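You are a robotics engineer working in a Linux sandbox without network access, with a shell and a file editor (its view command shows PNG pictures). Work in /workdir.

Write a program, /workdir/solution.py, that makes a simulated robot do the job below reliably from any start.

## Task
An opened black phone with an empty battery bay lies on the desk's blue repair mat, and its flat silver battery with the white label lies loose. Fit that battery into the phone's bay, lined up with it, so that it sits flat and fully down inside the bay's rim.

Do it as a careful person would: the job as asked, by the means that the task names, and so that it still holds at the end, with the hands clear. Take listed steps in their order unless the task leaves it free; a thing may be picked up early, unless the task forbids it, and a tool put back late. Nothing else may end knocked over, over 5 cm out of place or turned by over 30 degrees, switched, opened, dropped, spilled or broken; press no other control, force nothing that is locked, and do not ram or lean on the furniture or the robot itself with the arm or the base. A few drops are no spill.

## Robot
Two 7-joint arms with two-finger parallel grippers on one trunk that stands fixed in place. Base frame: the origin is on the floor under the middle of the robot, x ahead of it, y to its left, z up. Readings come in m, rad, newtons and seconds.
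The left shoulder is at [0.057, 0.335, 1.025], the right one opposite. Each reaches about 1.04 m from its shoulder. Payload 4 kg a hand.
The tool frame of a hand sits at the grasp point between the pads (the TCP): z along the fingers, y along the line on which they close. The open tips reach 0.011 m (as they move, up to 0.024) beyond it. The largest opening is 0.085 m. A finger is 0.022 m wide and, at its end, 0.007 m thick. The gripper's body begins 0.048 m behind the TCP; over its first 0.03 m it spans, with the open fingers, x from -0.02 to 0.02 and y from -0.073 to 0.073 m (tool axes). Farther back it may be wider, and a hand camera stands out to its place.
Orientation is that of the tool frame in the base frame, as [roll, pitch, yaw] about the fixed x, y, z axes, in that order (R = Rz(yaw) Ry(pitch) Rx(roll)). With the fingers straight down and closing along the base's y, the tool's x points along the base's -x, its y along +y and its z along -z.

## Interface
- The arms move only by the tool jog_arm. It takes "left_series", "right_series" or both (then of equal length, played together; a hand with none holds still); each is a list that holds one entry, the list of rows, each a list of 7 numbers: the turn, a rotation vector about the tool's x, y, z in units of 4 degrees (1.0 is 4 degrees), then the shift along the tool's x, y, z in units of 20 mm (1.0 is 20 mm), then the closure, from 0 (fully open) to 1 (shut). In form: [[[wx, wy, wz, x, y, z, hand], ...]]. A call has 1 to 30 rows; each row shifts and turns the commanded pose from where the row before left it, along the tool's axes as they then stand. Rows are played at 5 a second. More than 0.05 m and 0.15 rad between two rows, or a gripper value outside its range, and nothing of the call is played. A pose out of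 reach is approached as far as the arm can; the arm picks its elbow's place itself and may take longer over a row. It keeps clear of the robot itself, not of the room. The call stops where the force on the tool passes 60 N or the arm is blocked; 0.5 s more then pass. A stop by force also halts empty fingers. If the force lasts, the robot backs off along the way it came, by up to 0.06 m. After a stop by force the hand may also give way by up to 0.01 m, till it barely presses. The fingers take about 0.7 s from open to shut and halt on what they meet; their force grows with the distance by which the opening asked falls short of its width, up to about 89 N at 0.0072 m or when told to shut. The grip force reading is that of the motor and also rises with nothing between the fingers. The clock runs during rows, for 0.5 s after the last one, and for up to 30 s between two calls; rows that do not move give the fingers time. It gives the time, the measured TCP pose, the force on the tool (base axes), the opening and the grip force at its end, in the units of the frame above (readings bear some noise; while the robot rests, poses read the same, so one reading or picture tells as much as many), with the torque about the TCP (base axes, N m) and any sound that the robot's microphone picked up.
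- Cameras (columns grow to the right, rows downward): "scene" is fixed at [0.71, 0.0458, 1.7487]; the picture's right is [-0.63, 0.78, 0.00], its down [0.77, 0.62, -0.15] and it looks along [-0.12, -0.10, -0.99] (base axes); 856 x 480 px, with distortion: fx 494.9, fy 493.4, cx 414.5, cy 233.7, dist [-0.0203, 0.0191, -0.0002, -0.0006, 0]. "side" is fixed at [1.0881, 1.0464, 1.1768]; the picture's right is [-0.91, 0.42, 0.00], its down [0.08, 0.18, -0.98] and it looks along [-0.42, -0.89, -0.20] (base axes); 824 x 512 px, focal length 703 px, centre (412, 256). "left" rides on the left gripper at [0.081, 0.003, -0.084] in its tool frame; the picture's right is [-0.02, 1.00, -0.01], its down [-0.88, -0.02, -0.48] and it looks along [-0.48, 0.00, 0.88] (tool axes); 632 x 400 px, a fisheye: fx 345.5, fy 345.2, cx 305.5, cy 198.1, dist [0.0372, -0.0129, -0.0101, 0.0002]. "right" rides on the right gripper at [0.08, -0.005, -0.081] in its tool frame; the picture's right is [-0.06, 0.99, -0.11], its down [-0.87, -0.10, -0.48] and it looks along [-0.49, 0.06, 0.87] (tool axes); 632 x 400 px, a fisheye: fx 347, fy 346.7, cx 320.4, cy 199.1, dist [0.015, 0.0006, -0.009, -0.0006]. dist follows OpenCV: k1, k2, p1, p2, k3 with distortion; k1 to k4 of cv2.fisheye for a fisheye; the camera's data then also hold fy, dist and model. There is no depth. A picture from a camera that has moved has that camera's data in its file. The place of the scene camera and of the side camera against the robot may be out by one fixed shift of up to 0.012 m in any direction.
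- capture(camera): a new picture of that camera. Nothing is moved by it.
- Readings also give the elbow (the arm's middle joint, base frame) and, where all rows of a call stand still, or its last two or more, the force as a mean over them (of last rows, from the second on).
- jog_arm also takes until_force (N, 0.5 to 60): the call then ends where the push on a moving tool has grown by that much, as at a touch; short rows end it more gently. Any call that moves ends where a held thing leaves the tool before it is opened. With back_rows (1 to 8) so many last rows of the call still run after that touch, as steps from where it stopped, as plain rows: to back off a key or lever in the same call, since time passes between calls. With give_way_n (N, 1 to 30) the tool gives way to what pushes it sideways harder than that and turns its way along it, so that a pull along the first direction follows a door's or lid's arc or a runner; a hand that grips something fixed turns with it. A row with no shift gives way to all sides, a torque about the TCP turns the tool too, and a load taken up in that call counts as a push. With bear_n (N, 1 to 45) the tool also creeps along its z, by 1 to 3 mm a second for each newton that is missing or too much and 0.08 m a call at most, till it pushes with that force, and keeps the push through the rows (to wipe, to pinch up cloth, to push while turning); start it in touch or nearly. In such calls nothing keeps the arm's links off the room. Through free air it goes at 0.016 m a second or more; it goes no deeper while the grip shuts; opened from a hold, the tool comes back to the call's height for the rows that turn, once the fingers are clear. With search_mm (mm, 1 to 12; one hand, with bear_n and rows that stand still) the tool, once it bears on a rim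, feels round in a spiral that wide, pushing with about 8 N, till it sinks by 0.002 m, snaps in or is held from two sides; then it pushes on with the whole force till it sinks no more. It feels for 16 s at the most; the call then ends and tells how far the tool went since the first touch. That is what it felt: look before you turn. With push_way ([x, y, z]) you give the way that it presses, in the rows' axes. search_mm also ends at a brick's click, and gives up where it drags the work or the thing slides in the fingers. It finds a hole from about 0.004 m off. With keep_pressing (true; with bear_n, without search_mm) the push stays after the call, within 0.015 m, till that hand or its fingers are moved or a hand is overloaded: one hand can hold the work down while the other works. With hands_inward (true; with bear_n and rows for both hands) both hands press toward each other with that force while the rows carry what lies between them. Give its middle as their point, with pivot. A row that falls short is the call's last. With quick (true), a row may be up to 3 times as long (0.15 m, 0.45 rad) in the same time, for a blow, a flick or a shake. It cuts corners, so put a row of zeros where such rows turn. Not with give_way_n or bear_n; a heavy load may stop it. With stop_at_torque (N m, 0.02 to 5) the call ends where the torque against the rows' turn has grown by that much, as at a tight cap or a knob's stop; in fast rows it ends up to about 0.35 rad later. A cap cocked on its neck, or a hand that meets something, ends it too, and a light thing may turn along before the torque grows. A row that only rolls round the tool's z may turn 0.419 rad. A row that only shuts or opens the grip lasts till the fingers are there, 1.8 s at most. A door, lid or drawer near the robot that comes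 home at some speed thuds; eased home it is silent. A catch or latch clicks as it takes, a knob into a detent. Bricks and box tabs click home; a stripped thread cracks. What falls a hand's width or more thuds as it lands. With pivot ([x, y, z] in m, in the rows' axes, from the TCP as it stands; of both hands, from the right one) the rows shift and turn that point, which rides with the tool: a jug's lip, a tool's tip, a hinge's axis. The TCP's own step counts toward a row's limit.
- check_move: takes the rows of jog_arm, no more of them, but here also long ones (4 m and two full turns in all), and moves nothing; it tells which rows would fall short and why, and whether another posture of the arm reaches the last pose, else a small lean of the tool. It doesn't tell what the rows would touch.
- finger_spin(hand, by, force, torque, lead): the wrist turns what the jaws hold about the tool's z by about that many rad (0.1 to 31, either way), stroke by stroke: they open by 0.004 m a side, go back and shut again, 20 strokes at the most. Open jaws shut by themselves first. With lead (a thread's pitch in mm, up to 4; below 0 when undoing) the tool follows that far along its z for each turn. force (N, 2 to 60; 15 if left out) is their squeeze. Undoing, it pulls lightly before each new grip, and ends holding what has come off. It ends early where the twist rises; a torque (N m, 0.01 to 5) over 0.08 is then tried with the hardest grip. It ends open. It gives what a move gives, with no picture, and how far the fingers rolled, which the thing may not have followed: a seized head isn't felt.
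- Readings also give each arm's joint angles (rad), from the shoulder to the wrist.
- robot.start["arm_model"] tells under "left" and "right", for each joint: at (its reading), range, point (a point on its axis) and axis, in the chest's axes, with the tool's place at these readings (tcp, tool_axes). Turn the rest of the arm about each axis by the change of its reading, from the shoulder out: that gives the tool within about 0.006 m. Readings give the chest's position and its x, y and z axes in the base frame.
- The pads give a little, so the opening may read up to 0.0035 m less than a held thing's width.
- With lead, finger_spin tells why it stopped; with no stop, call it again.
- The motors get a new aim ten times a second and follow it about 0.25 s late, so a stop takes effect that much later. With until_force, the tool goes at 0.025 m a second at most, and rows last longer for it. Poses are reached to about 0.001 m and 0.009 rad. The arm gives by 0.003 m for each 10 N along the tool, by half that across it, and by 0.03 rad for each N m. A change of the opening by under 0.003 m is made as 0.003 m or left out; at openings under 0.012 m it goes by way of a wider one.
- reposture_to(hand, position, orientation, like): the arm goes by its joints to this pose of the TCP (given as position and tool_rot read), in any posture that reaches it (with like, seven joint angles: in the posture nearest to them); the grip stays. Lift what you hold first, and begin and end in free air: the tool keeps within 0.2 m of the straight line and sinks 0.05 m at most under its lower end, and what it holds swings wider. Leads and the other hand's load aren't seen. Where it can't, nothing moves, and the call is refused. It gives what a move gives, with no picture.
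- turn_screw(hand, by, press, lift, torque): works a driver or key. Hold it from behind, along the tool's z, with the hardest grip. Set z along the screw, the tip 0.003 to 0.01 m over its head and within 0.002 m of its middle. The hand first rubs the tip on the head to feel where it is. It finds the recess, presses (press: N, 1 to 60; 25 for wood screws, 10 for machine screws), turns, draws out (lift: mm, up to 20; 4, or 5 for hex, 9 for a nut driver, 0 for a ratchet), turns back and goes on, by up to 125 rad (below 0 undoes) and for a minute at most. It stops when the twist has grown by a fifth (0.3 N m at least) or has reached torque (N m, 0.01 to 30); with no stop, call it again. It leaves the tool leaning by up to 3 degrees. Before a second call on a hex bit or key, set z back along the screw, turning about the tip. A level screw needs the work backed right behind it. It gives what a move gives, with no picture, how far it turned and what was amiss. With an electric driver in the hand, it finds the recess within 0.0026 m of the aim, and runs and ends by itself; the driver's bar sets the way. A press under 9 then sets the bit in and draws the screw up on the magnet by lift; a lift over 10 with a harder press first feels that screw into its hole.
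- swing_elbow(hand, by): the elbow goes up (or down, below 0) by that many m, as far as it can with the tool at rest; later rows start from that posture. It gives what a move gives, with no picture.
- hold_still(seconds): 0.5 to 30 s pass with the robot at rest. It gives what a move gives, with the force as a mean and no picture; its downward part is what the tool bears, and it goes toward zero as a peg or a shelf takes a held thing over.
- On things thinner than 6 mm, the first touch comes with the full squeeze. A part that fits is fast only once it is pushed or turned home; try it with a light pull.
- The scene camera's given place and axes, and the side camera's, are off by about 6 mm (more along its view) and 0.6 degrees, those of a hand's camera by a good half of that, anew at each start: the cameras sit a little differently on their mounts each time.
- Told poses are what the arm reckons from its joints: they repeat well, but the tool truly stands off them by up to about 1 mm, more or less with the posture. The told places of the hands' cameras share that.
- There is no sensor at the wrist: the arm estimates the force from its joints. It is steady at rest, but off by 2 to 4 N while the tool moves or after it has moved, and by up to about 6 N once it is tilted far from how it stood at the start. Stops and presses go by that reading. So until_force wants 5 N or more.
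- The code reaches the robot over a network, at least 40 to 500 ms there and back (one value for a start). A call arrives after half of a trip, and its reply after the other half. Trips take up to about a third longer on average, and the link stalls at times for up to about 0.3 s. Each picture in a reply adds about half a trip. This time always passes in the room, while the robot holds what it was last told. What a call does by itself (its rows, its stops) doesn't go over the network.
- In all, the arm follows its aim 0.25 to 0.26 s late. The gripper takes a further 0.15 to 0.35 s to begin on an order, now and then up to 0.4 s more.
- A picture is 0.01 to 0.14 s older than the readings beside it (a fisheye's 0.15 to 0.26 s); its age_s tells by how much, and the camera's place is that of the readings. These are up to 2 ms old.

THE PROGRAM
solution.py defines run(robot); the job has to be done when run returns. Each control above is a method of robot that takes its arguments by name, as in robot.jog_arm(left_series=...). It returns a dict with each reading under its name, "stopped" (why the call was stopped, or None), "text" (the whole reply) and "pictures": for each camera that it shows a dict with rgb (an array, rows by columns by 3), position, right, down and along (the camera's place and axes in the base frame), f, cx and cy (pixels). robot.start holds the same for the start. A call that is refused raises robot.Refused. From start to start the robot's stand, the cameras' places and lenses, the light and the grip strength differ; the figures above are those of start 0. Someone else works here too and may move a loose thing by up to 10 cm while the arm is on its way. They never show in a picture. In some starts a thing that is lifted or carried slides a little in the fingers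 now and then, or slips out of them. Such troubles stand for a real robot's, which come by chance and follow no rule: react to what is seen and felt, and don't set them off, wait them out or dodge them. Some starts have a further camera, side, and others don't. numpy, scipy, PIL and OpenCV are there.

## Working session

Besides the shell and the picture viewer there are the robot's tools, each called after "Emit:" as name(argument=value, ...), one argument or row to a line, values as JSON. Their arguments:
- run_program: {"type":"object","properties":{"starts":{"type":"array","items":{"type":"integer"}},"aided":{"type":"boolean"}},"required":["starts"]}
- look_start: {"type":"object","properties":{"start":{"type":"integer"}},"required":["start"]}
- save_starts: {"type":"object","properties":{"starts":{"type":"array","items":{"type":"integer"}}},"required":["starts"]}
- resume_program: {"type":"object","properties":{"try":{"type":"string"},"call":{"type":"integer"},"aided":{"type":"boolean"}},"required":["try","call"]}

Start 0 reads:
time_s: 0.0
left_position: [0.4841, 0.249, 1.0556]
left_tool_rot: [-3.141, 0.002, -3.14]
left_ft_force: [0.0, 0.0, 0.0]
left_torque: [0.0, 0.0, 0.0]
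left_width: 0.0852
left_grip_force: 0.0
left_joint angles: [-0.503, 0.51, -1.121, 1.449, 0.459, 1.466, 2.525]
left_elbow: [0.231, 0.434, 1.395]
right_position: [0.4308, -0.1609, 1.1066]
right_tool_rot: [-3.142, 0.002, -3.141]
right_ft_force: [0.0, 0.0, 0.0]
right_torque: [0.0, 0.0, 0.0]
right_width: 0.0852
right_grip_force: 0.0
right_joint angles: [0.024, 0.267, -0.546, 1.393, 0.138, 1.518, 2.58]
right_elbow: [0.1681, -0.3339, 1.4311]
chest position: [0.0002, -0.0, 1.0247]
chest axes: [[1.0, 0.0, 0.0], [0.0, 1.0, 0.0], [0.0, 0.0, 1.0]]
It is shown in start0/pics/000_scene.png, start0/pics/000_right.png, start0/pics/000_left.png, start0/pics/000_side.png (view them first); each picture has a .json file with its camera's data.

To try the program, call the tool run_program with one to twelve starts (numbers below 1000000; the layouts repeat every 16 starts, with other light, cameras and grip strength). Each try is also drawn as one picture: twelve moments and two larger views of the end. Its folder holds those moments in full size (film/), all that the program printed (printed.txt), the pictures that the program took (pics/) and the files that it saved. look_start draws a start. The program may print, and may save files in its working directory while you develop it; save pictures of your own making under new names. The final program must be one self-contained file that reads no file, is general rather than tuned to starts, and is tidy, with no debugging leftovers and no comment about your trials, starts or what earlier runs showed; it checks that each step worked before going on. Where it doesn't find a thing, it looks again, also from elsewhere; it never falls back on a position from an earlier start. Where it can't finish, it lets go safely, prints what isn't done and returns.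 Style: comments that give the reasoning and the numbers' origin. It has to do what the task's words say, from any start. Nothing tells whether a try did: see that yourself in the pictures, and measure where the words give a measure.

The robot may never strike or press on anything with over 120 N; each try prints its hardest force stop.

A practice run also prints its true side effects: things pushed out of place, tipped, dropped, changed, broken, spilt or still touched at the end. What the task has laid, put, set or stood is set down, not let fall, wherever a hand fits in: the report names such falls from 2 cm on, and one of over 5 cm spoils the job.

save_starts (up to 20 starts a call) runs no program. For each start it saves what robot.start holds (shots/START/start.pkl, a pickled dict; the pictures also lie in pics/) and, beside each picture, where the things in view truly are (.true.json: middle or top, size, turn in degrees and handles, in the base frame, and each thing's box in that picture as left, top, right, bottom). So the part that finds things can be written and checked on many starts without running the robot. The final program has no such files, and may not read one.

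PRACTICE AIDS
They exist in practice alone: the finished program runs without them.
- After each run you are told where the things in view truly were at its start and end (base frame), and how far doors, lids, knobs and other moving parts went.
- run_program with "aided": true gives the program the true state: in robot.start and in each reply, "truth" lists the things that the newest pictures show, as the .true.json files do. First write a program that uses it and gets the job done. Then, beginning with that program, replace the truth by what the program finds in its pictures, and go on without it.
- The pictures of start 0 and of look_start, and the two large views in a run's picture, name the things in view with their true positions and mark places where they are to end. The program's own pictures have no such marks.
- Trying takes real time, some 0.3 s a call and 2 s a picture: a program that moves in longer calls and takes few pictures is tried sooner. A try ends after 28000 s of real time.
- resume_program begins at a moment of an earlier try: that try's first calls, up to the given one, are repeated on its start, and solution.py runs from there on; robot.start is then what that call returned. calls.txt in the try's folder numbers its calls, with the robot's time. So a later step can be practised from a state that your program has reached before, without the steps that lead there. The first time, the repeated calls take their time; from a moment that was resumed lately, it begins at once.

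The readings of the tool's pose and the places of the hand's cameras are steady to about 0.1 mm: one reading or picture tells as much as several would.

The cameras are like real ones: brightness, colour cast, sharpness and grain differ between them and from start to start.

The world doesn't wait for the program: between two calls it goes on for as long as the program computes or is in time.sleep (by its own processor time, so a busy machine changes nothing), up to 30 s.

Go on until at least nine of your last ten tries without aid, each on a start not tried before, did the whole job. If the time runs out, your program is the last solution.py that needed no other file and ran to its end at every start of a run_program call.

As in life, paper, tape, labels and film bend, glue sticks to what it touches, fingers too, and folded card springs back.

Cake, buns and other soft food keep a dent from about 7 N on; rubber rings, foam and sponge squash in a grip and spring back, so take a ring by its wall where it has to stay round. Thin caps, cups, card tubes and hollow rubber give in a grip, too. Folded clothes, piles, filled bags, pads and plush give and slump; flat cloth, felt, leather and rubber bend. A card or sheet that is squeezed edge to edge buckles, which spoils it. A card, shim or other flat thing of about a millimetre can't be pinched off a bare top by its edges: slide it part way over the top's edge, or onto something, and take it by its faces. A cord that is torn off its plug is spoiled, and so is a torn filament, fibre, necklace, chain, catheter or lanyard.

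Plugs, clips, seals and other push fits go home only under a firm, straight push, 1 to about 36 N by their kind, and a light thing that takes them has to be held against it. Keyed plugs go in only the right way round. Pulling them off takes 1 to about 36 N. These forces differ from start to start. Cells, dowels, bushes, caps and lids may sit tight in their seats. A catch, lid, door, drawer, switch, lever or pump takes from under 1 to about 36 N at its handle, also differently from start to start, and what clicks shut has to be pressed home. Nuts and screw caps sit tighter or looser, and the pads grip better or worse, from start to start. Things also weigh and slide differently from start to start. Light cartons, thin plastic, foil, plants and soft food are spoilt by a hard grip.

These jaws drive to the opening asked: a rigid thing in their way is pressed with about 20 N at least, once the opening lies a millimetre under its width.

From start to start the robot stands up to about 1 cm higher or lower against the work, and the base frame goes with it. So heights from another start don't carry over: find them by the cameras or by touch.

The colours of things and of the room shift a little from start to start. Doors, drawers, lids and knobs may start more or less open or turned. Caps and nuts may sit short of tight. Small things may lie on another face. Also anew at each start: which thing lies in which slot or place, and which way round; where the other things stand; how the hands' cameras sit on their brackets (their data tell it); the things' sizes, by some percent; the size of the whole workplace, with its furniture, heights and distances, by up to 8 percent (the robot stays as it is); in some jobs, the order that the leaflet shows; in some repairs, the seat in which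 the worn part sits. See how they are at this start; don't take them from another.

```bash
cd /workdir; ls -laR . | head -50; cat start0/pics/*.json
```

```text
.:
total 16
drwxr-xr-x  4 agent agent 4096 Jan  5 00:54 .
drwxr-xr-x 22 root  root  4096 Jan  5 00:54 ..
drwxr-xr-x  2 agent agent 4096 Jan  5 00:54 pics
drwxr-xr-x  3 agent agent 4096 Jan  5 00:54 start0

./pics:
total 8
drwxr-xr-x 2 agent agent 4096 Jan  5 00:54 .
drwxr-xr-x 4 agent agent 4096 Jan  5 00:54 ..

./start0:
total 12
drwxr-xr-x 3 agent agent 4096 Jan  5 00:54 .
drwxr-xr-x 4 agent agent 4096 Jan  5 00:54 ..
drwxr-xr-x 2 agent agent 4096 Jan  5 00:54 pics

./start0/pics:
total 2016
drwxr-xr-x 2 agent agent   4096 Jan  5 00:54 .
drwxr-xr-x 3 agent agent   4096 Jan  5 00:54 ..
-rw-r--r-- 1 agent agent    276 Jan  1  1970 000_left.json
-rw-r--r-- 1 agent agent 410495 Jan  1  1970 000_left.png
-rw-r--r-- 1 agent agent    269 Jan  1  1970 000_right.json
-rw-r--r-- 1 agent agent 404366 Jan  1  1970 000_right.png
-rw-r--r-- 1 agent agent    275 Jan  1  1970 000_scene.json
-rw-r--r-- 1 agent agent 580543 Jan  1  1970 000_scene.png
-rw-r--r-- 1 agent agent    197 Jan  1  1970 000_side.json
-rw-r--r-- 1 agent agent 634885 Jan  1  1970 000_side.png
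{"position": [0.4029, 0.2525, 1.1391], "right": [0.0209, 0.9998, 0.0084], "down": [0.8743, -0.0223, 0.4849], "along": [0.4849, -0.0028, -0.8745], "f": 345.5, "cx": 305.5, "cy": 198.1, "fy": 345.2, "dist": [0.0372, -0.0129, -0.0101, 0.0002], "model": "fisheye", "age_s": 0.185}{"position": [0.352, -0.1673, 1.188], "right": [0.0594, 0.9926, 0.1061], "down": [0.8702, -0.1035, 0.4816], "along": [0.489, 0.0637, -0.87], "f": 347.0, "cx": 320.4, "cy": 199.1, "fy": 346.7, "dist": [0.015, 0.0006, -0.009, -0.0006], "model": "fisheye", "age_s": 0.204}{"position": [0.71, 0.0458, 1.7487], "right": [-0.6303, 0.7764, 0.0], "down": [0.7675, 0.6231, -0.1508], "along": [-0.1171, -0.095, -0.9886], "f": 494.9, "cx": 414.5, "cy": 233.7, "fy": 493.4, "dist": [-0.0203, 0.0191, -0.0002, -0.0006, 0], "model": "radial", "age_s": 0.029}{"position": [1.0881, 1.0464, 1.1768], "right": [-0.9056, 0.4241, 0.0], "down": [0.0834, 0.1781, -0.9805], "along": [-0.4159, -0.8879, -0.1966], "f": 703.4, "cx": 412.0, "cy": 256.0, "age_s": 0.02}
```

View /workdir/start0/pics/000_scene.png

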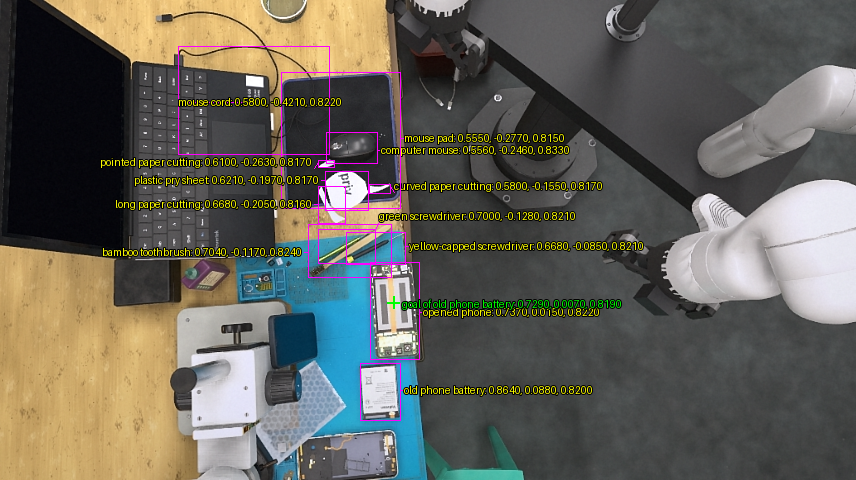

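View /workdir/start0/pics/000_right.png

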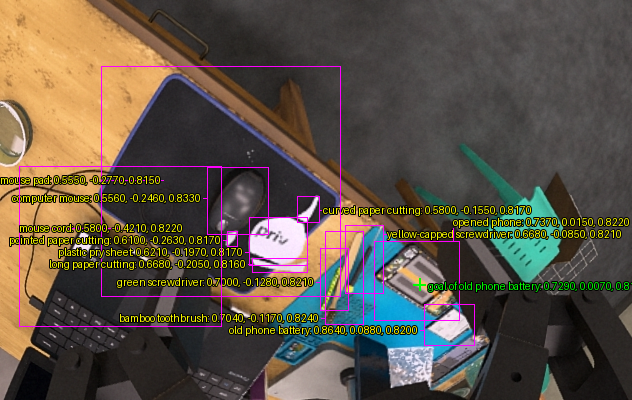

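View /workdir/start0/pics/000_left.png

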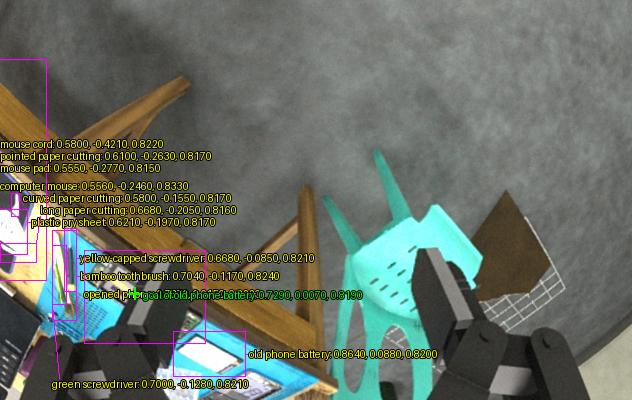

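View /workdir/start0/pics/000_side.png

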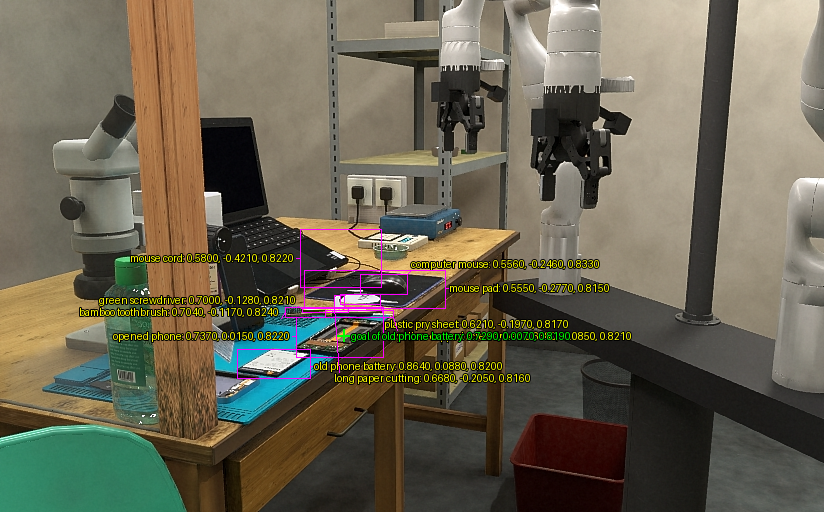

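Emit:
save_starts(
  starts=[0,1,2,3,4,5,6,7,8,9,10,11,12,13,14,15],
)

```text
shots/0: start.pkl, pics/000_scene.true.json, pics/000_right.true.json, pics/000_left.true.json, pics/000_side.true.json
shots/1: start.pkl, pics/000_scene.true.json, pics/000_right.true.json, pics/000_left.true.json, pics/000_side.true.json
shots/2: start.pkl, pics/000_scene.true.json, pics/000_right.true.json, pics/000_left.true.json, pics/000_side.true.json
shots/3: start.pkl, pics/000_scene.true.json, pics/000_right.true.json, pics/000_left.true.json, pics/000_side.true.json
shots/4: start.pkl, pics/000_scene.true.json, pics/000_right.true.json, pics/000_left.true.json, pics/000_side.true.json
shots/5: start.pkl, pics/000_scene.true.json, pics/000_right.true.json, pics/000_left.true.json, pics/000_side.true.json
shots/6: start.pkl, pics/000_scene.true.json, pics/000_right.true.json, pics/000_left.true.json, pics/000_side.true.json
shots/7: start.pkl, pics/000_scene.true.json, pics/000_right.true.json, pics/000_left.true.json, pics/000_side.true.json
shots/8: start.pkl, pics/000_scene.true.json, pics/000_right.true.json, pics/000_left.true.json, pics/000_side.true.json
shots/9: start.pkl, pics/000_scene.true.json, pics/000_right.true.json, pics/000_left.true.json, pics/000_side.true.json
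shots/10: start.pkl, pics/000_scene.true.json, pics/000_right.true.json, pics/000_left.true.json, pics/000_side.true.json
shots/11: start.pkl, pics/000_scene.true.json, pics/000_right.true.json, pics/000_left.true.json, pics/000_side.true.json
shots/12: start.pkl, pics/000_scene.true.json, pics/000_right.true.json, pics/000_left.true.json, pics/000_side.true.json
shots/13: start.pkl, pics/000_scene.true.json, pics/000_right.true.json, pics/000_left.true.json, pics/000_side.true.json
shots/14: start.pkl, pics/000_scene.true.json, pics/000_right.true.json, pics/000_left.true.json, pics/000_side.true.json
shots/15: start.pkl, pics/000_scene.true.json, pics/000_right.true.json, pics/000_left.true.json, pics/000_side.true.json
```

```bash
cd /workdir; ls -R shots/0; cat shots/0/pics/000_scene.true.json; python3 -c "
import pickle
d=pickle.load(open('shots/0/start.pkl','rb'))
for k,v in d.items():
    if k=='pictures':
        for c,p in v.items(): print(c,{a:(b if a!='rgb' else b.shape) for a,b in p.items()})
    else: print(k,repr(v))
"; nproc; python3 -c "import cv2,scipy,numpy;print(cv2.__version__,scipy.__version__,numpy.__version__)"; pip list 2>/dev/null
```

```text
shots/0:
pics
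start.pkl

shots/0/pics:
000_left.json
000_left.png
000_left.true.json
000_right.json
000_right.png
000_right.true.json
000_scene.json
000_scene.png
000_scene.true.json
000_side.json
000_side.png
000_side.true.json
{"time_s": 0.0, "things": [{"name": "old phone battery", "centre": [0.864, 0.088, 0.82], "size": [0.093, 0.065, 0.006], "yaw": -136.0, "tilt": 0, "foot_top_z": [0.817, 0.823], "box": [360, 363, 400, 420]}, {"name": "phone's battery bay", "top": [0.729, 0.007, 0.819], "size": [0.097, 0.068], "yaw": -136.0}, {"name": "computer mouse", "centre": [0.556, -0.246, 0.833], "size": [0.058, 0.099, 0.034], "yaw": -131.0, "tilt": 2, "foot_top_z": [0.816, 0.851], "box": [326, 132, 377, 163]}, {"name": "curved paper cutting", "centre": [0.58, -0.155, 0.817], "corners": [[0.59, -0.173, 0.817], [0.599, -0.161, 0.817], [0.566, -0.143, 0.817], [0.561, -0.145, 0.817]], "top_z": 0.817, "own_corners": [[0.566, -0.143, 0.817], [0.561, -0.145, 0.817], [0.59, -0.173, 0.817], [0.599, -0.161, 0.817]], "lies_open": 1.0, "box": [369, 184, 390, 193]}, {"name": "mouse pad", "centre": [0.555, -0.277, 0.815], "size": [0.258, 0.214, 0.003], "yaw": -136.0, "tilt": 0, "foot_top_z": [0.813, 0.817], "box": [281, 72, 400, 208]}, {"name": "plastic pry sheet", "centre": [0.621, -0.197, 0.817], "corners": [[0.637, -0.241, 0.817], [0.663, -0.189, 0.817], [0.601, -0.165, 0.817], [0.588, -0.209, 0.817]], "top_z": 0.817, "own_corners": [[0.625, -0.164, 0.817], [0.588, -0.196, 0.817], [0.637, -0.241, 0.817], [0.665, -0.201, 0.817]], "lies_open": 1.0, "box": [325, 171, 368, 210]}, {"name": "pointed paper cutting", "centre": [0.61, -0.263, 0.817], "corners": [[0.624, -0.271, 0.817], [0.624, -0.27, 0.817], [0.601, -0.251, 0.817], [0.591, -0.261, 0.817]], "top_z": 0.817, "own_corners": [[0.601, -0.251, 0.817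], [0.591, -0.261, 0.817], [0.624, -0.271, 0.817], [0.624, -0.27, 0.817]], "lies_open": 1.0, "box": [318, 160, 334, 167]}, {"name": "long paper cutting", "centre": [0.668, -0.205, 0.816], "corners": [[0.66, -0.239, 0.817], [0.684, -0.173, 0.814], [0.666, -0.165, 0.814], [0.648, -0.241, 0.817]], "top_z": 0.817, "own_corners": [[0.666, -0.165, 0.814], [0.648, -0.241, 0.817], [0.66, -0.239, 0.817], [0.684, -0.181, 0.814]], "lies_open": 1.0, "box": [318, 186, 345, 223]}, {"name": "yellow-capped screwdriver", "centre": [0.668, -0.085, 0.821], "size": [0.12, 0.012, 0.012], "yaw": 157.0, "tilt": 9, "foot_top_z": [0.813, 0.829], "box": [346, 232, 405, 264]}, {"name": "bamboo toothbrush", "centre": [0.704, -0.117, 0.824], "size": [0.174, 0.012, 0.015], "yaw": -17.0, "tilt": 0, "foot_top_z": [0.817, 0.832], "box": [308, 224, 391, 277]}, {"name": "green screwdriver", "centre": [0.7, -0.128, 0.821], "size": [0.12, 0.011, 0.011], "yaw": 160.0, "tilt": 9, "foot_top_z": [0.814, 0.828], "box": [318, 229, 375, 263]}, {"name": "mouse cord", "centre": [0.58, -0.421, 0.822], "corners": [[0.617, -0.599, 0.843], [0.696, -0.373, 0.815], [0.593, -0.278, 0.823], [0.509, -0.513, 0.815]], "top_z": 0.897, "box": [178, 46, 329, 154]}, {"name": "opened phone", "centre": [0.737, 0.015, 0.822], "size": [0.17, 0.078, 0.011], "yaw": -136.0, "tilt": 0, "foot_top_z": [0.817, 0.828], "box": [370, 262, 419, 359]}]}stopped None
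text 'time_s: 0.0\nleft_position: [0.4841, 0.249, 1.0556]\nleft_tool_rot: [-3.141, 0.002, -3.14]\nleft_ft_force: [0.0, 0.0, 0.0]\nleft_torque: [0.0, 0.0, 0.0]\nleft_width: 0.0852\nleft_grip_force: 0.0\nleft_joint angles: [-0.503, 0.51, -1.121, 1.449, 0.459, 1.466, 2.525]\nleft_elbow: [0.231, 0.434, 1.395]\nright_position: [0.4308, -0.1609, 1.1066]\nright_tool_rot: [-3.142, 0.002, -3.141]\nright_ft_force: [0.0, 0.0, 0.0]\nright_torque: [0.0, 0.0, 0.0]\nright_width: 0.0852\nright_grip_force: 0.0\nright_joint angles: [0.024, 0.267, -0.546, 1.393, 0.138, 1.518, 2.58]\nright_elbow: [0.1681, -0.3339, 1.4311]\nchest position: [0.0002, -0.0, 1.0247]\nchest axes: [[1.0, 0.0, 0.0], [0.0, 1.0, 0.0], [0.0, 0.0, 1.0]]'
time_s 0.0
left_position [0.4841, 0.249, 1.0556]
left_tool_rot [-3.141, 0.002, -3.14]
left_ft_force [0.0, 0.0, 0.0]
left_torque [0.0, 0.0, 0.0]
left_width 0.0852
left_grip_force 0.0
left_joint angles [-0.503, 0.51, -1.121, 1.449, 0.459, 1.466, 2.525]
left_elbow [0.231, 0.434, 1.395]
right_position [0.4308, -0.1609, 1.1066]
right_tool_rot [-3.142, 0.002, -3.141]
right_ft_force [0.0, 0.0, 0.0]
right_torque [0.0, 0.0, 0.0]
right_width 0.0852
right_grip_force 0.0
right_joint angles [0.024, 0.267, -0.546, 1.393, 0.138, 1.518, 2.58]
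right_elbow [0.1681, -0.3339, 1.4311]
chest position [0.0002, -0.0, 1.0247]
chest axes [[1.0, 0.0, 0.0], [0.0, 1.0, 0.0], [0.0, 0.0, 1.0]]
scene {'position': array([0.71  , 0.0458, 1.7487]), 'right': array([-0.6303,  0.7764,  0.    ]), 'down': array([ 0.7675,  0.6231, -0.1508]), 'along': array([-0.1171, -0.095 , -0.9886]), 'f': 494.9, 'cx': 414.5, 'cy': 233.7, 'fy': 493.4, 'dist': array([-0.0203,  0.0191, -0.0002, -0.0006,  0.    ]), 'model': 'radial', 'age_s': 0.029, 'rgb': (480, 856, 3)}
right {'position': array([ 0.352 , -0.1673,  1.188 ]), 'right': array([0.0594, 0.9926, 0.1061]), 'down': array([ 0.8702, -0.1035,  0.4816]), 'along': array([ 0.489 ,  0.0637, -0.87  ]), 'f': 347.0, 'cx': 320.4, 'cy': 199.1, 'fy': 346.7, 'dist': array([ 0.015 ,  0.0006, -0.009 , -0.0006]), 'model': 'fisheye', 'age_s': 0.204, 'rgb': (400, 632, 3)}
left {'position': array([0.4029, 0.2525, 1.1391]), 'right': array([0.0209, 0.9998, 0.0084]), 'down': array([ 0.8743, -0.0223,  0.4849]), 'along': array([ 0.4849, -0.0028, -0.8745]), 'f': 345.5, 'cx': 305.5, 'cy': 198.1, 'fy': 345.2, 'dist': array([ 0.0372, -0.0129, -0.0101,  0.0002]), 'model': 'fisheye', 'age_s': 0.185, 'rgb': (400, 632, 3)}
side {'position': array([1.0881, 1.0464, 1.1768]), 'right': array([-0.9056,  0.4241,  0.    ]), 'down': array([ 0.0834,  0.1781, -0.9805]), 'along': array([-0.4159, -0.8879, -0.1966]), 'f': 703.4, 'cx': 412.0, 'cy': 256.0, 'age_s': 0.02, 'rgb': (512, 824, 3)}
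arm_model {'left': {'at': [-0.50231, 0.50929, -1.12102, 1.4481, 0.45815, 1.46573, 2.52567], 'range': [[-3.05433, 3.05433], [-2.19911, 2.19911], [-3.05433, 3.05433], [0.03491, 2.53073], [-3.05433, 3.05433], [-2.04204, 2.04204], [-3.05433, 3.05433]], 'point': [[0.06, 0.33, -0.1284], [0.0574, 0.3347, 0.0], [0.1443, 0.3897, 0.1837], [0.2311, 0.4342, 0.3702], [0.3975, 0.3099, 0.3514], [0.4835, 0.249, 0.3404], [0.4836, 0.2489, 0.1729]], 'axis': [[0.0, 0.0, -1.0], [-0.4814, 0.8765, 0.0], [0.4274, 0.2347, 0.8731], [0.4798, 0.7596, -0.4391], [0.8128, -0.5733, -0.1035], [0.5765, 0.8171, 0.001], [0.0017, 0.0, -1.0]], 'slides': [False, False, False, False, False, False, False], 'tcp': [0.4839, 0.2489, 0.0309], 'tool_axes': [[-1.0, -0.0016, -0.0017], [-0.0016, 1.0, 0.0], [0.0017, 0.0, -1.0]]}, 'right': {'at': [0.02426, 0.26773, -0.54576, 1.39242, 0.13823, 1.51809, 2.58012], 'range': [[-3.05433, 3.05433], [-2.19911, 2.19911], [-3.05433, 3.05433], [0.03491, 2.53073], [-3.05433, 3.05433], [-2.04204, 2.04204], [-3.05433, 3.05433]], 'point': [[0.06, -0.33, -0.1284], [0.0601, -0.3354, 0.0], [0.1159, -0.3404, 0.2029], [0.1682, -0.3337, 0.4066], [0.3411, -0.2175, 0.3968], [0.4306, -0.1611, 0.3914], [0.4307, -0.1608, 0.2239]], 'axis': [[0.0, 0.0, 1.0], [-0.0243, 0.9997, 0.0], [-0.2644, -0.0064, -0.9644], [-0.5212, 0.8423, 0.1373], [-0.8455, -0.5316, 0.0514], [-0.5323, 0.8466, -0.0003], [-0.0012, -0.0004, 1.0]], 'slides': [False, False, False, False, False, False, False], 'tcp': [0.4309, -0.1608, 0.0819], 'tool_axes': [[-1.0, 0.0001, -0.0012], [0.0001, 1.0, 0.0004], [0.0012, 0.0004, -1.0]]}}
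2
4.12.0 1.16.1 2.3.5
```

```bash
cd /workdir; cat > tru.py <<'E'
import json,pickle,sys,glob,os
def truth(s):
    T={}
    for f in glob.glob(f'shots/{s}/pics/*.true.json'):
        for t in json.load(open(f))['things']:
            T.setdefault(t['name'],t)
    return T
def load(s): return pickle.load(open(f'shots/{s}/start.pkl','rb'))
def starts(): return sorted(int(x) for x in os.listdir('shots'))
if __name__=='__main__':
  for s in starts():
    T=truth(s); d=load(s)
    print(s, list(d['pictures']), d['left_position'], d['right_position'], d['pictures']['scene']['position'], d['pictures']['scene']['rgb'].shape,d['pictures']['scene']['f'])
    for n in ['old phone battery',"phone's battery bay",'opened phone']:
        print('    ',{k:v for k,v in T.get(n,{}).items() if k!='box'})
E
python3 tru.py; python3 -c "
from tru import *
import numpy as np,cv2
for k in range(2):
  ims=[load(s)['pictures']['scene']['rgb'] for s in range(8*k,8*k+8)]
  ims=[cv2.resize(i,(856,480)) for i in ims]
  cv2.imwrite(f'pics/m{k}.png',np.vstack([np.hstack(ims[i:i+2]) for i in range(0,8,2)])[:,:,::-1])
"
```

```text
0 ['scene', 'right', 'left', 'side'] [0.4841, 0.249, 1.0556] [0.4308, -0.1609, 1.1066] [0.71   0.0458 1.7487] (480, 856, 3) 494.9
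     {'name': 'old phone battery', 'centre': [0.864, 0.088, 0.82], 'size': [0.093, 0.065, 0.006], 'yaw': -136.0, 'tilt': 0, 'foot_top_z': [0.817, 0.823]}
     {'name': "phone's battery bay", 'top': [0.729, 0.007, 0.819], 'size': [0.097, 0.068], 'yaw': -136.0}
     {'name': 'opened phone', 'centre': [0.737, 0.015, 0.822], 'size': [0.17, 0.078, 0.011], 'yaw': -136.0, 'tilt': 0, 'foot_top_z': [0.817, 0.828]}
1 ['scene', 'right', 'left', 'side'] [0.4005, 0.2257, 1.1098] [0.422, -0.183, 1.1175] [ 0.7396 -0.0415  1.7396] (480, 856, 3) 529.8
     {'name': 'old phone battery', 'centre': [0.841, 0.081, 0.823], 'size': [0.095, 0.066, 0.006], 'yaw': -134.0, 'tilt': 0, 'foot_top_z': [0.82, 0.826]}
     {'name': "phone's battery bay", 'top': [0.706, -0.005, 0.823], 'size': [0.098, 0.069], 'yaw': -134.0}
     {}
2 ['scene', 'right', 'left', 'side'] [0.4349, 0.1498, 1.089] [0.432, -0.1571, 1.0602] [ 0.7506 -0.0033  1.718 ] (480, 856, 3) 624.1
     {'name': 'old phone battery', 'centre': [0.812, 0.017, 0.839], 'size': [0.097, 0.068, 0.006], 'yaw': -137.0, 'tilt': 0, 'foot_top_z': [0.836, 0.842]}
     {'name': "phone's battery bay", 'top': [0.671, -0.064, 0.839], 'size': [0.1, 0.07], 'yaw': -137.0}
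     {'name': 'opened phone', 'centre': [0.679, -0.056, 0.841], 'size': [0.176, 0.081, 0.011], 'yaw': -137.0, 'tilt': 0, 'foot_top_z': [0.836, 0.847]}
3 ['scene', 'right', 'left', 'side'] [0.4446, 0.117, 1.1116] [0.4122, -0.2026, 1.0778] [ 0.8625 -0.0138  1.7301] (480, 856, 3) 567.7
     {'name': 'old phone battery', 'centre': [0.874, 0.0, 0.84], 'size': [0.097, 0.068, 0.006], 'yaw': -139.0, 'tilt': 0, 'foot_top_z': [0.837, 0.843]}
     {'name': "phone's battery bay", 'top': [0.729, -0.074, 0.84], 'size': [0.1, 0.07], 'yaw': -139.0}
     {'name': 'opened phone', 'centre': [0.738, -0.067, 0.843], 'size': [0.176, 0.081, 0.011], 'yaw': -139.0, 'tilt': 0, 'foot_top_z': [0.837, 0.849]}
4 ['scene', 'right', 'left', 'side'] [0.5217, 0.1516, 0.9655] [0.4897, -0.2359, 1.0433] [ 0.886  -0.0284  1.5785] (480, 856, 3) 627.2
     {'name': 'old phone battery', 'centre': [0.83, 0.014, 0.737], 'size': [0.084, 0.059, 0.005], 'yaw': -134.0, 'tilt': 0, 'foot_top_z': [0.734, 0.739]}
     {'name': "phone's battery bay", 'top': [0.712, -0.063, 0.737], 'size': [0.086, 0.061], 'yaw': -134.0}
     {'name': 'opened phone', 'centre': [0.719, -0.056, 0.739], 'size': [0.152, 0.07, 0.01], 'yaw': -134.0, 'tilt': 0, 'foot_top_z': [0.734, 0.744]}
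5 ['scene', 'right', 'left', 'side'] [0.5203, 0.1572, 0.9949] [0.5643, -0.2739, 0.9612] [0.7459 0.0216 1.6091] (480, 856, 3) 614.1
     {'name': 'old phone battery', 'centre': [0.822, -0.033, 0.742], 'size': [0.086, 0.06, 0.005], 'yaw': -137.0, 'tilt': 0, 'foot_top_z': [0.739, 0.744]}
     {'name': "phone's battery bay", 'top': [0.696, -0.104, 0.741], 'size': [0.088, 0.062], 'yaw': -137.0}
     {}
6 ['scene', 'right', 'left', 'side'] [0.5616, 0.2793, 0.9495] [0.5277, -0.131, 0.985] [ 0.6598 -0.055   1.6057] (480, 856, 3) 659.5
     {'name': 'old phone battery', 'centre': [0.818, 0.166, 0.732], 'size': [0.083, 0.058, 0.005], 'yaw': -128.0, 'tilt': 0, 'foot_top_z': [0.729, 0.734]}
     {'name': "phone's battery bay", 'top': [0.708, 0.079, 0.731], 'size': [0.086, 0.06], 'yaw': -128.0}
     {'name': 'opened phone', 'centre': [0.714, 0.087, 0.734], 'size': [0.152, 0.069, 0.01], 'yaw': -128.0, 'tilt': 0, 'foot_top_z': [0.729, 0.739]}
7 ['scene', 'right', 'left', 'side'] [0.3907, 0.4993, 1.1464] [0.3761, 0.0148, 1.0511] [0.7622 0.2065 1.7449] (480, 856, 3) 646.5
     {'name': 'old phone battery', 'centre': [0.604, 0.615, 0.831], 'size': [0.094, 0.066, 0.006], 'yaw': -97.0, 'tilt': 0, 'foot_top_z': [0.828, 0.834]}
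     {'name': "phone's battery bay", 'top': [0.549, 0.466, 0.831], 'size': [0.097, 0.068], 'yaw': -97.0}
     {'name': 'opened phone', 'centre': [0.551, 0.477, 0.834], 'size': [0.172, 0.078, 0.011], 'yaw': -97.0, 'tilt': 0, 'foot_top_z': [0.828, 0.839]}
8 ['scene', 'right', 'left', 'side'] [0.4171, 0.1938, 1.1467] [0.5042, -0.2033, 1.0559] [ 0.6574 -0.1688  1.7075] (480, 856, 3) 672.8
     {'name': 'old phone battery', 'centre': [0.802, 0.048, 0.843], 'size': [0.096, 0.067, 0.006], 'yaw': -134.0, 'tilt': 0, 'foot_top_z': [0.84, 0.846]}
     {'name': "phone's battery bay", 'top': [0.666, -0.039, 0.843], 'size': [0.099, 0.07], 'yaw': -134.0}
     {'name': 'opened phone', 'centre': [0.674, -0.031, 0.846], 'size': [0.175, 0.08, 0.011], 'yaw': -134.0, 'tilt': 0, 'foot_top_z': [0.84, 0.852]}
9 ['scene', 'right', 'left', 'side'] [0.5198, 0.1579, 1.037] [0.5735, -0.2612, 0.9669] [ 0.8516 -0.1417  1.9413] (480, 856, 3) 672.8
     {'name': 'old phone battery', 'centre': [0.824, -0.029, 0.75], 'size': [0.087, 0.061, 0.005], 'yaw': -140.0, 'tilt': 0, 'foot_top_z': [0.747, 0.752]}
     {'name': "phone's battery bay", 'top': [0.693, -0.095, 0.749], 'size': [0.09, 0.063], 'yaw': -140.0}
     {}
10 ['scene', 'right', 'left', 'side'] [0.4402, 0.1323, 1.0532] [0.4809, -0.2537, 1.0322] [ 0.6826 -0.0565  1.6489] (480, 856, 3) 462.1
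     {'name': 'old phone battery', 'centre': [0.805, 0.016, 0.753], 'size': [0.086, 0.06, 0.005], 'yaw': -134.0, 'tilt': 0, 'foot_top_z': [0.751, 0.756]}
     {'name': "phone's battery bay", 'top': [0.683, -0.062, 0.753], 'size': [0.089, 0.062], 'yaw': -134.0}
     {}
11 ['scene', 'right', 'left', 'side'] [0.4129, 0.5149, 0.9996] [0.3713, 0.0598, 0.956] [0.6734 0.338  1.6431] (480, 856, 3) 653.0
     {'name': 'old phone battery', 'centre': [0.593, 0.59, 0.727], 'size': [0.083, 0.058, 0.005], 'yaw': -96.0, 'tilt': 0, 'foot_top_z': [0.725, 0.73]}
     {'name': "phone's battery bay", 'top': [0.547, 0.457, 0.727], 'size': [0.086, 0.061], 'yaw': -96.0}
     {'name': 'opened phone', 'centre': [0.548, 0.467, 0.73], 'size': [0.152, 0.07, 0.01], 'yaw': -96.0, 'tilt': 0, 'foot_top_z': [0.725, 0.734]}
12 ['scene', 'right', 'left', 'side'] [0.505, 0.2012, 0.9796] [0.5153, -0.1724, 1.0398] [ 7.1340e-01 -3.0000e-04  1.6272e+00] (480, 856, 3) 546.8
     {'name': 'old phone battery', 'centre': [0.811, 0.036, 0.756], 'size': [0.087, 0.061, 0.005], 'yaw': -134.0, 'tilt': 0, 'foot_top_z': [0.753, 0.758]}
     {'name': "phone's battery bay", 'top': [0.688, -0.044, 0.755], 'size': [0.09, 0.063], 'yaw': -134.0}
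     {'name': 'opened phone', 'centre': [0.695, -0.036, 0.758], 'size': [0.159, 0.072, 0.01], 'yaw': -134.0, 'tilt': 0, 'foot_top_z': [0.753, 0.763]}
13 ['scene', 'right', 'left', 'side'] [0.5269, 0.1336, 0.9694] [0.4999, -0.2139, 1.0286] [ 0.7751 -0.0216  1.5982] (480, 856, 3) 612.5
     {'name': 'old phone battery', 'centre': [0.8, -0.036, 0.749], 'size': [0.085, 0.06, 0.005], 'yaw': -140.0, 'tilt': 0, 'foot_top_z': [0.747, 0.752]}
     {'name': "phone's battery bay", 'top': [0.671, -0.101, 0.749], 'size': [0.088, 0.062], 'yaw': -140.0}
     {'name': 'opened phone', 'centre': [0.679, -0.094, 0.752], 'size': [0.155, 0.071, 0.01], 'yaw': -140.0, 'tilt': 0, 'foot_top_z': [0.747, 0.757]}
14 ['scene', 'right', 'left', 'side'] [0.4099, 0.2074, 1.0914] [0.4819, -0.2512, 1.0331] [0.8153 0.08   1.7018] (480, 856, 3) 644.2
     {'name': 'old phone battery', 'centre': [0.839, 0.019, 0.813], 'size': [0.094, 0.066, 0.006], 'yaw': -134.0, 'tilt': 0, 'foot_top_z': [0.81, 0.815]}
     {'name': "phone's battery bay", 'top': [0.705, -0.066, 0.812], 'size': [0.097, 0.068], 'yaw': -134.0}
     {'name': 'opened phone', 'centre': [0.713, -0.058, 0.815], 'size': [0.171, 0.078, 0.011], 'yaw': -134.0, 'tilt': 0, 'foot_top_z': [0.81, 0.821]}
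15 ['scene', 'right', 'left', 'side'] [0.4375, 0.1418, 1.0461] [0.4017, -0.2241, 1.1088] [ 0.7998 -0.1077  1.7086] (480, 856, 3) 672.8
     {'name': 'old phone battery', 'centre': [0.825, 0.033, 0.822], 'size': [0.095, 0.067, 0.006], 'yaw': -133.0, 'tilt': 0, 'foot_top_z': [0.819, 0.825]}
     {'name': "phone's battery bay", 'top': [0.691, -0.055, 0.822], 'size': [0.098, 0.069], 'yaw': -133.0}
     {'name': 'opened phone', 'centre': [0.699, -0.046, 0.824], 'size': [0.173, 0.079, 0.011], 'yaw': -133.0, 'tilt': 0, 'foot_top_z': [0.819, 0.83]}
```

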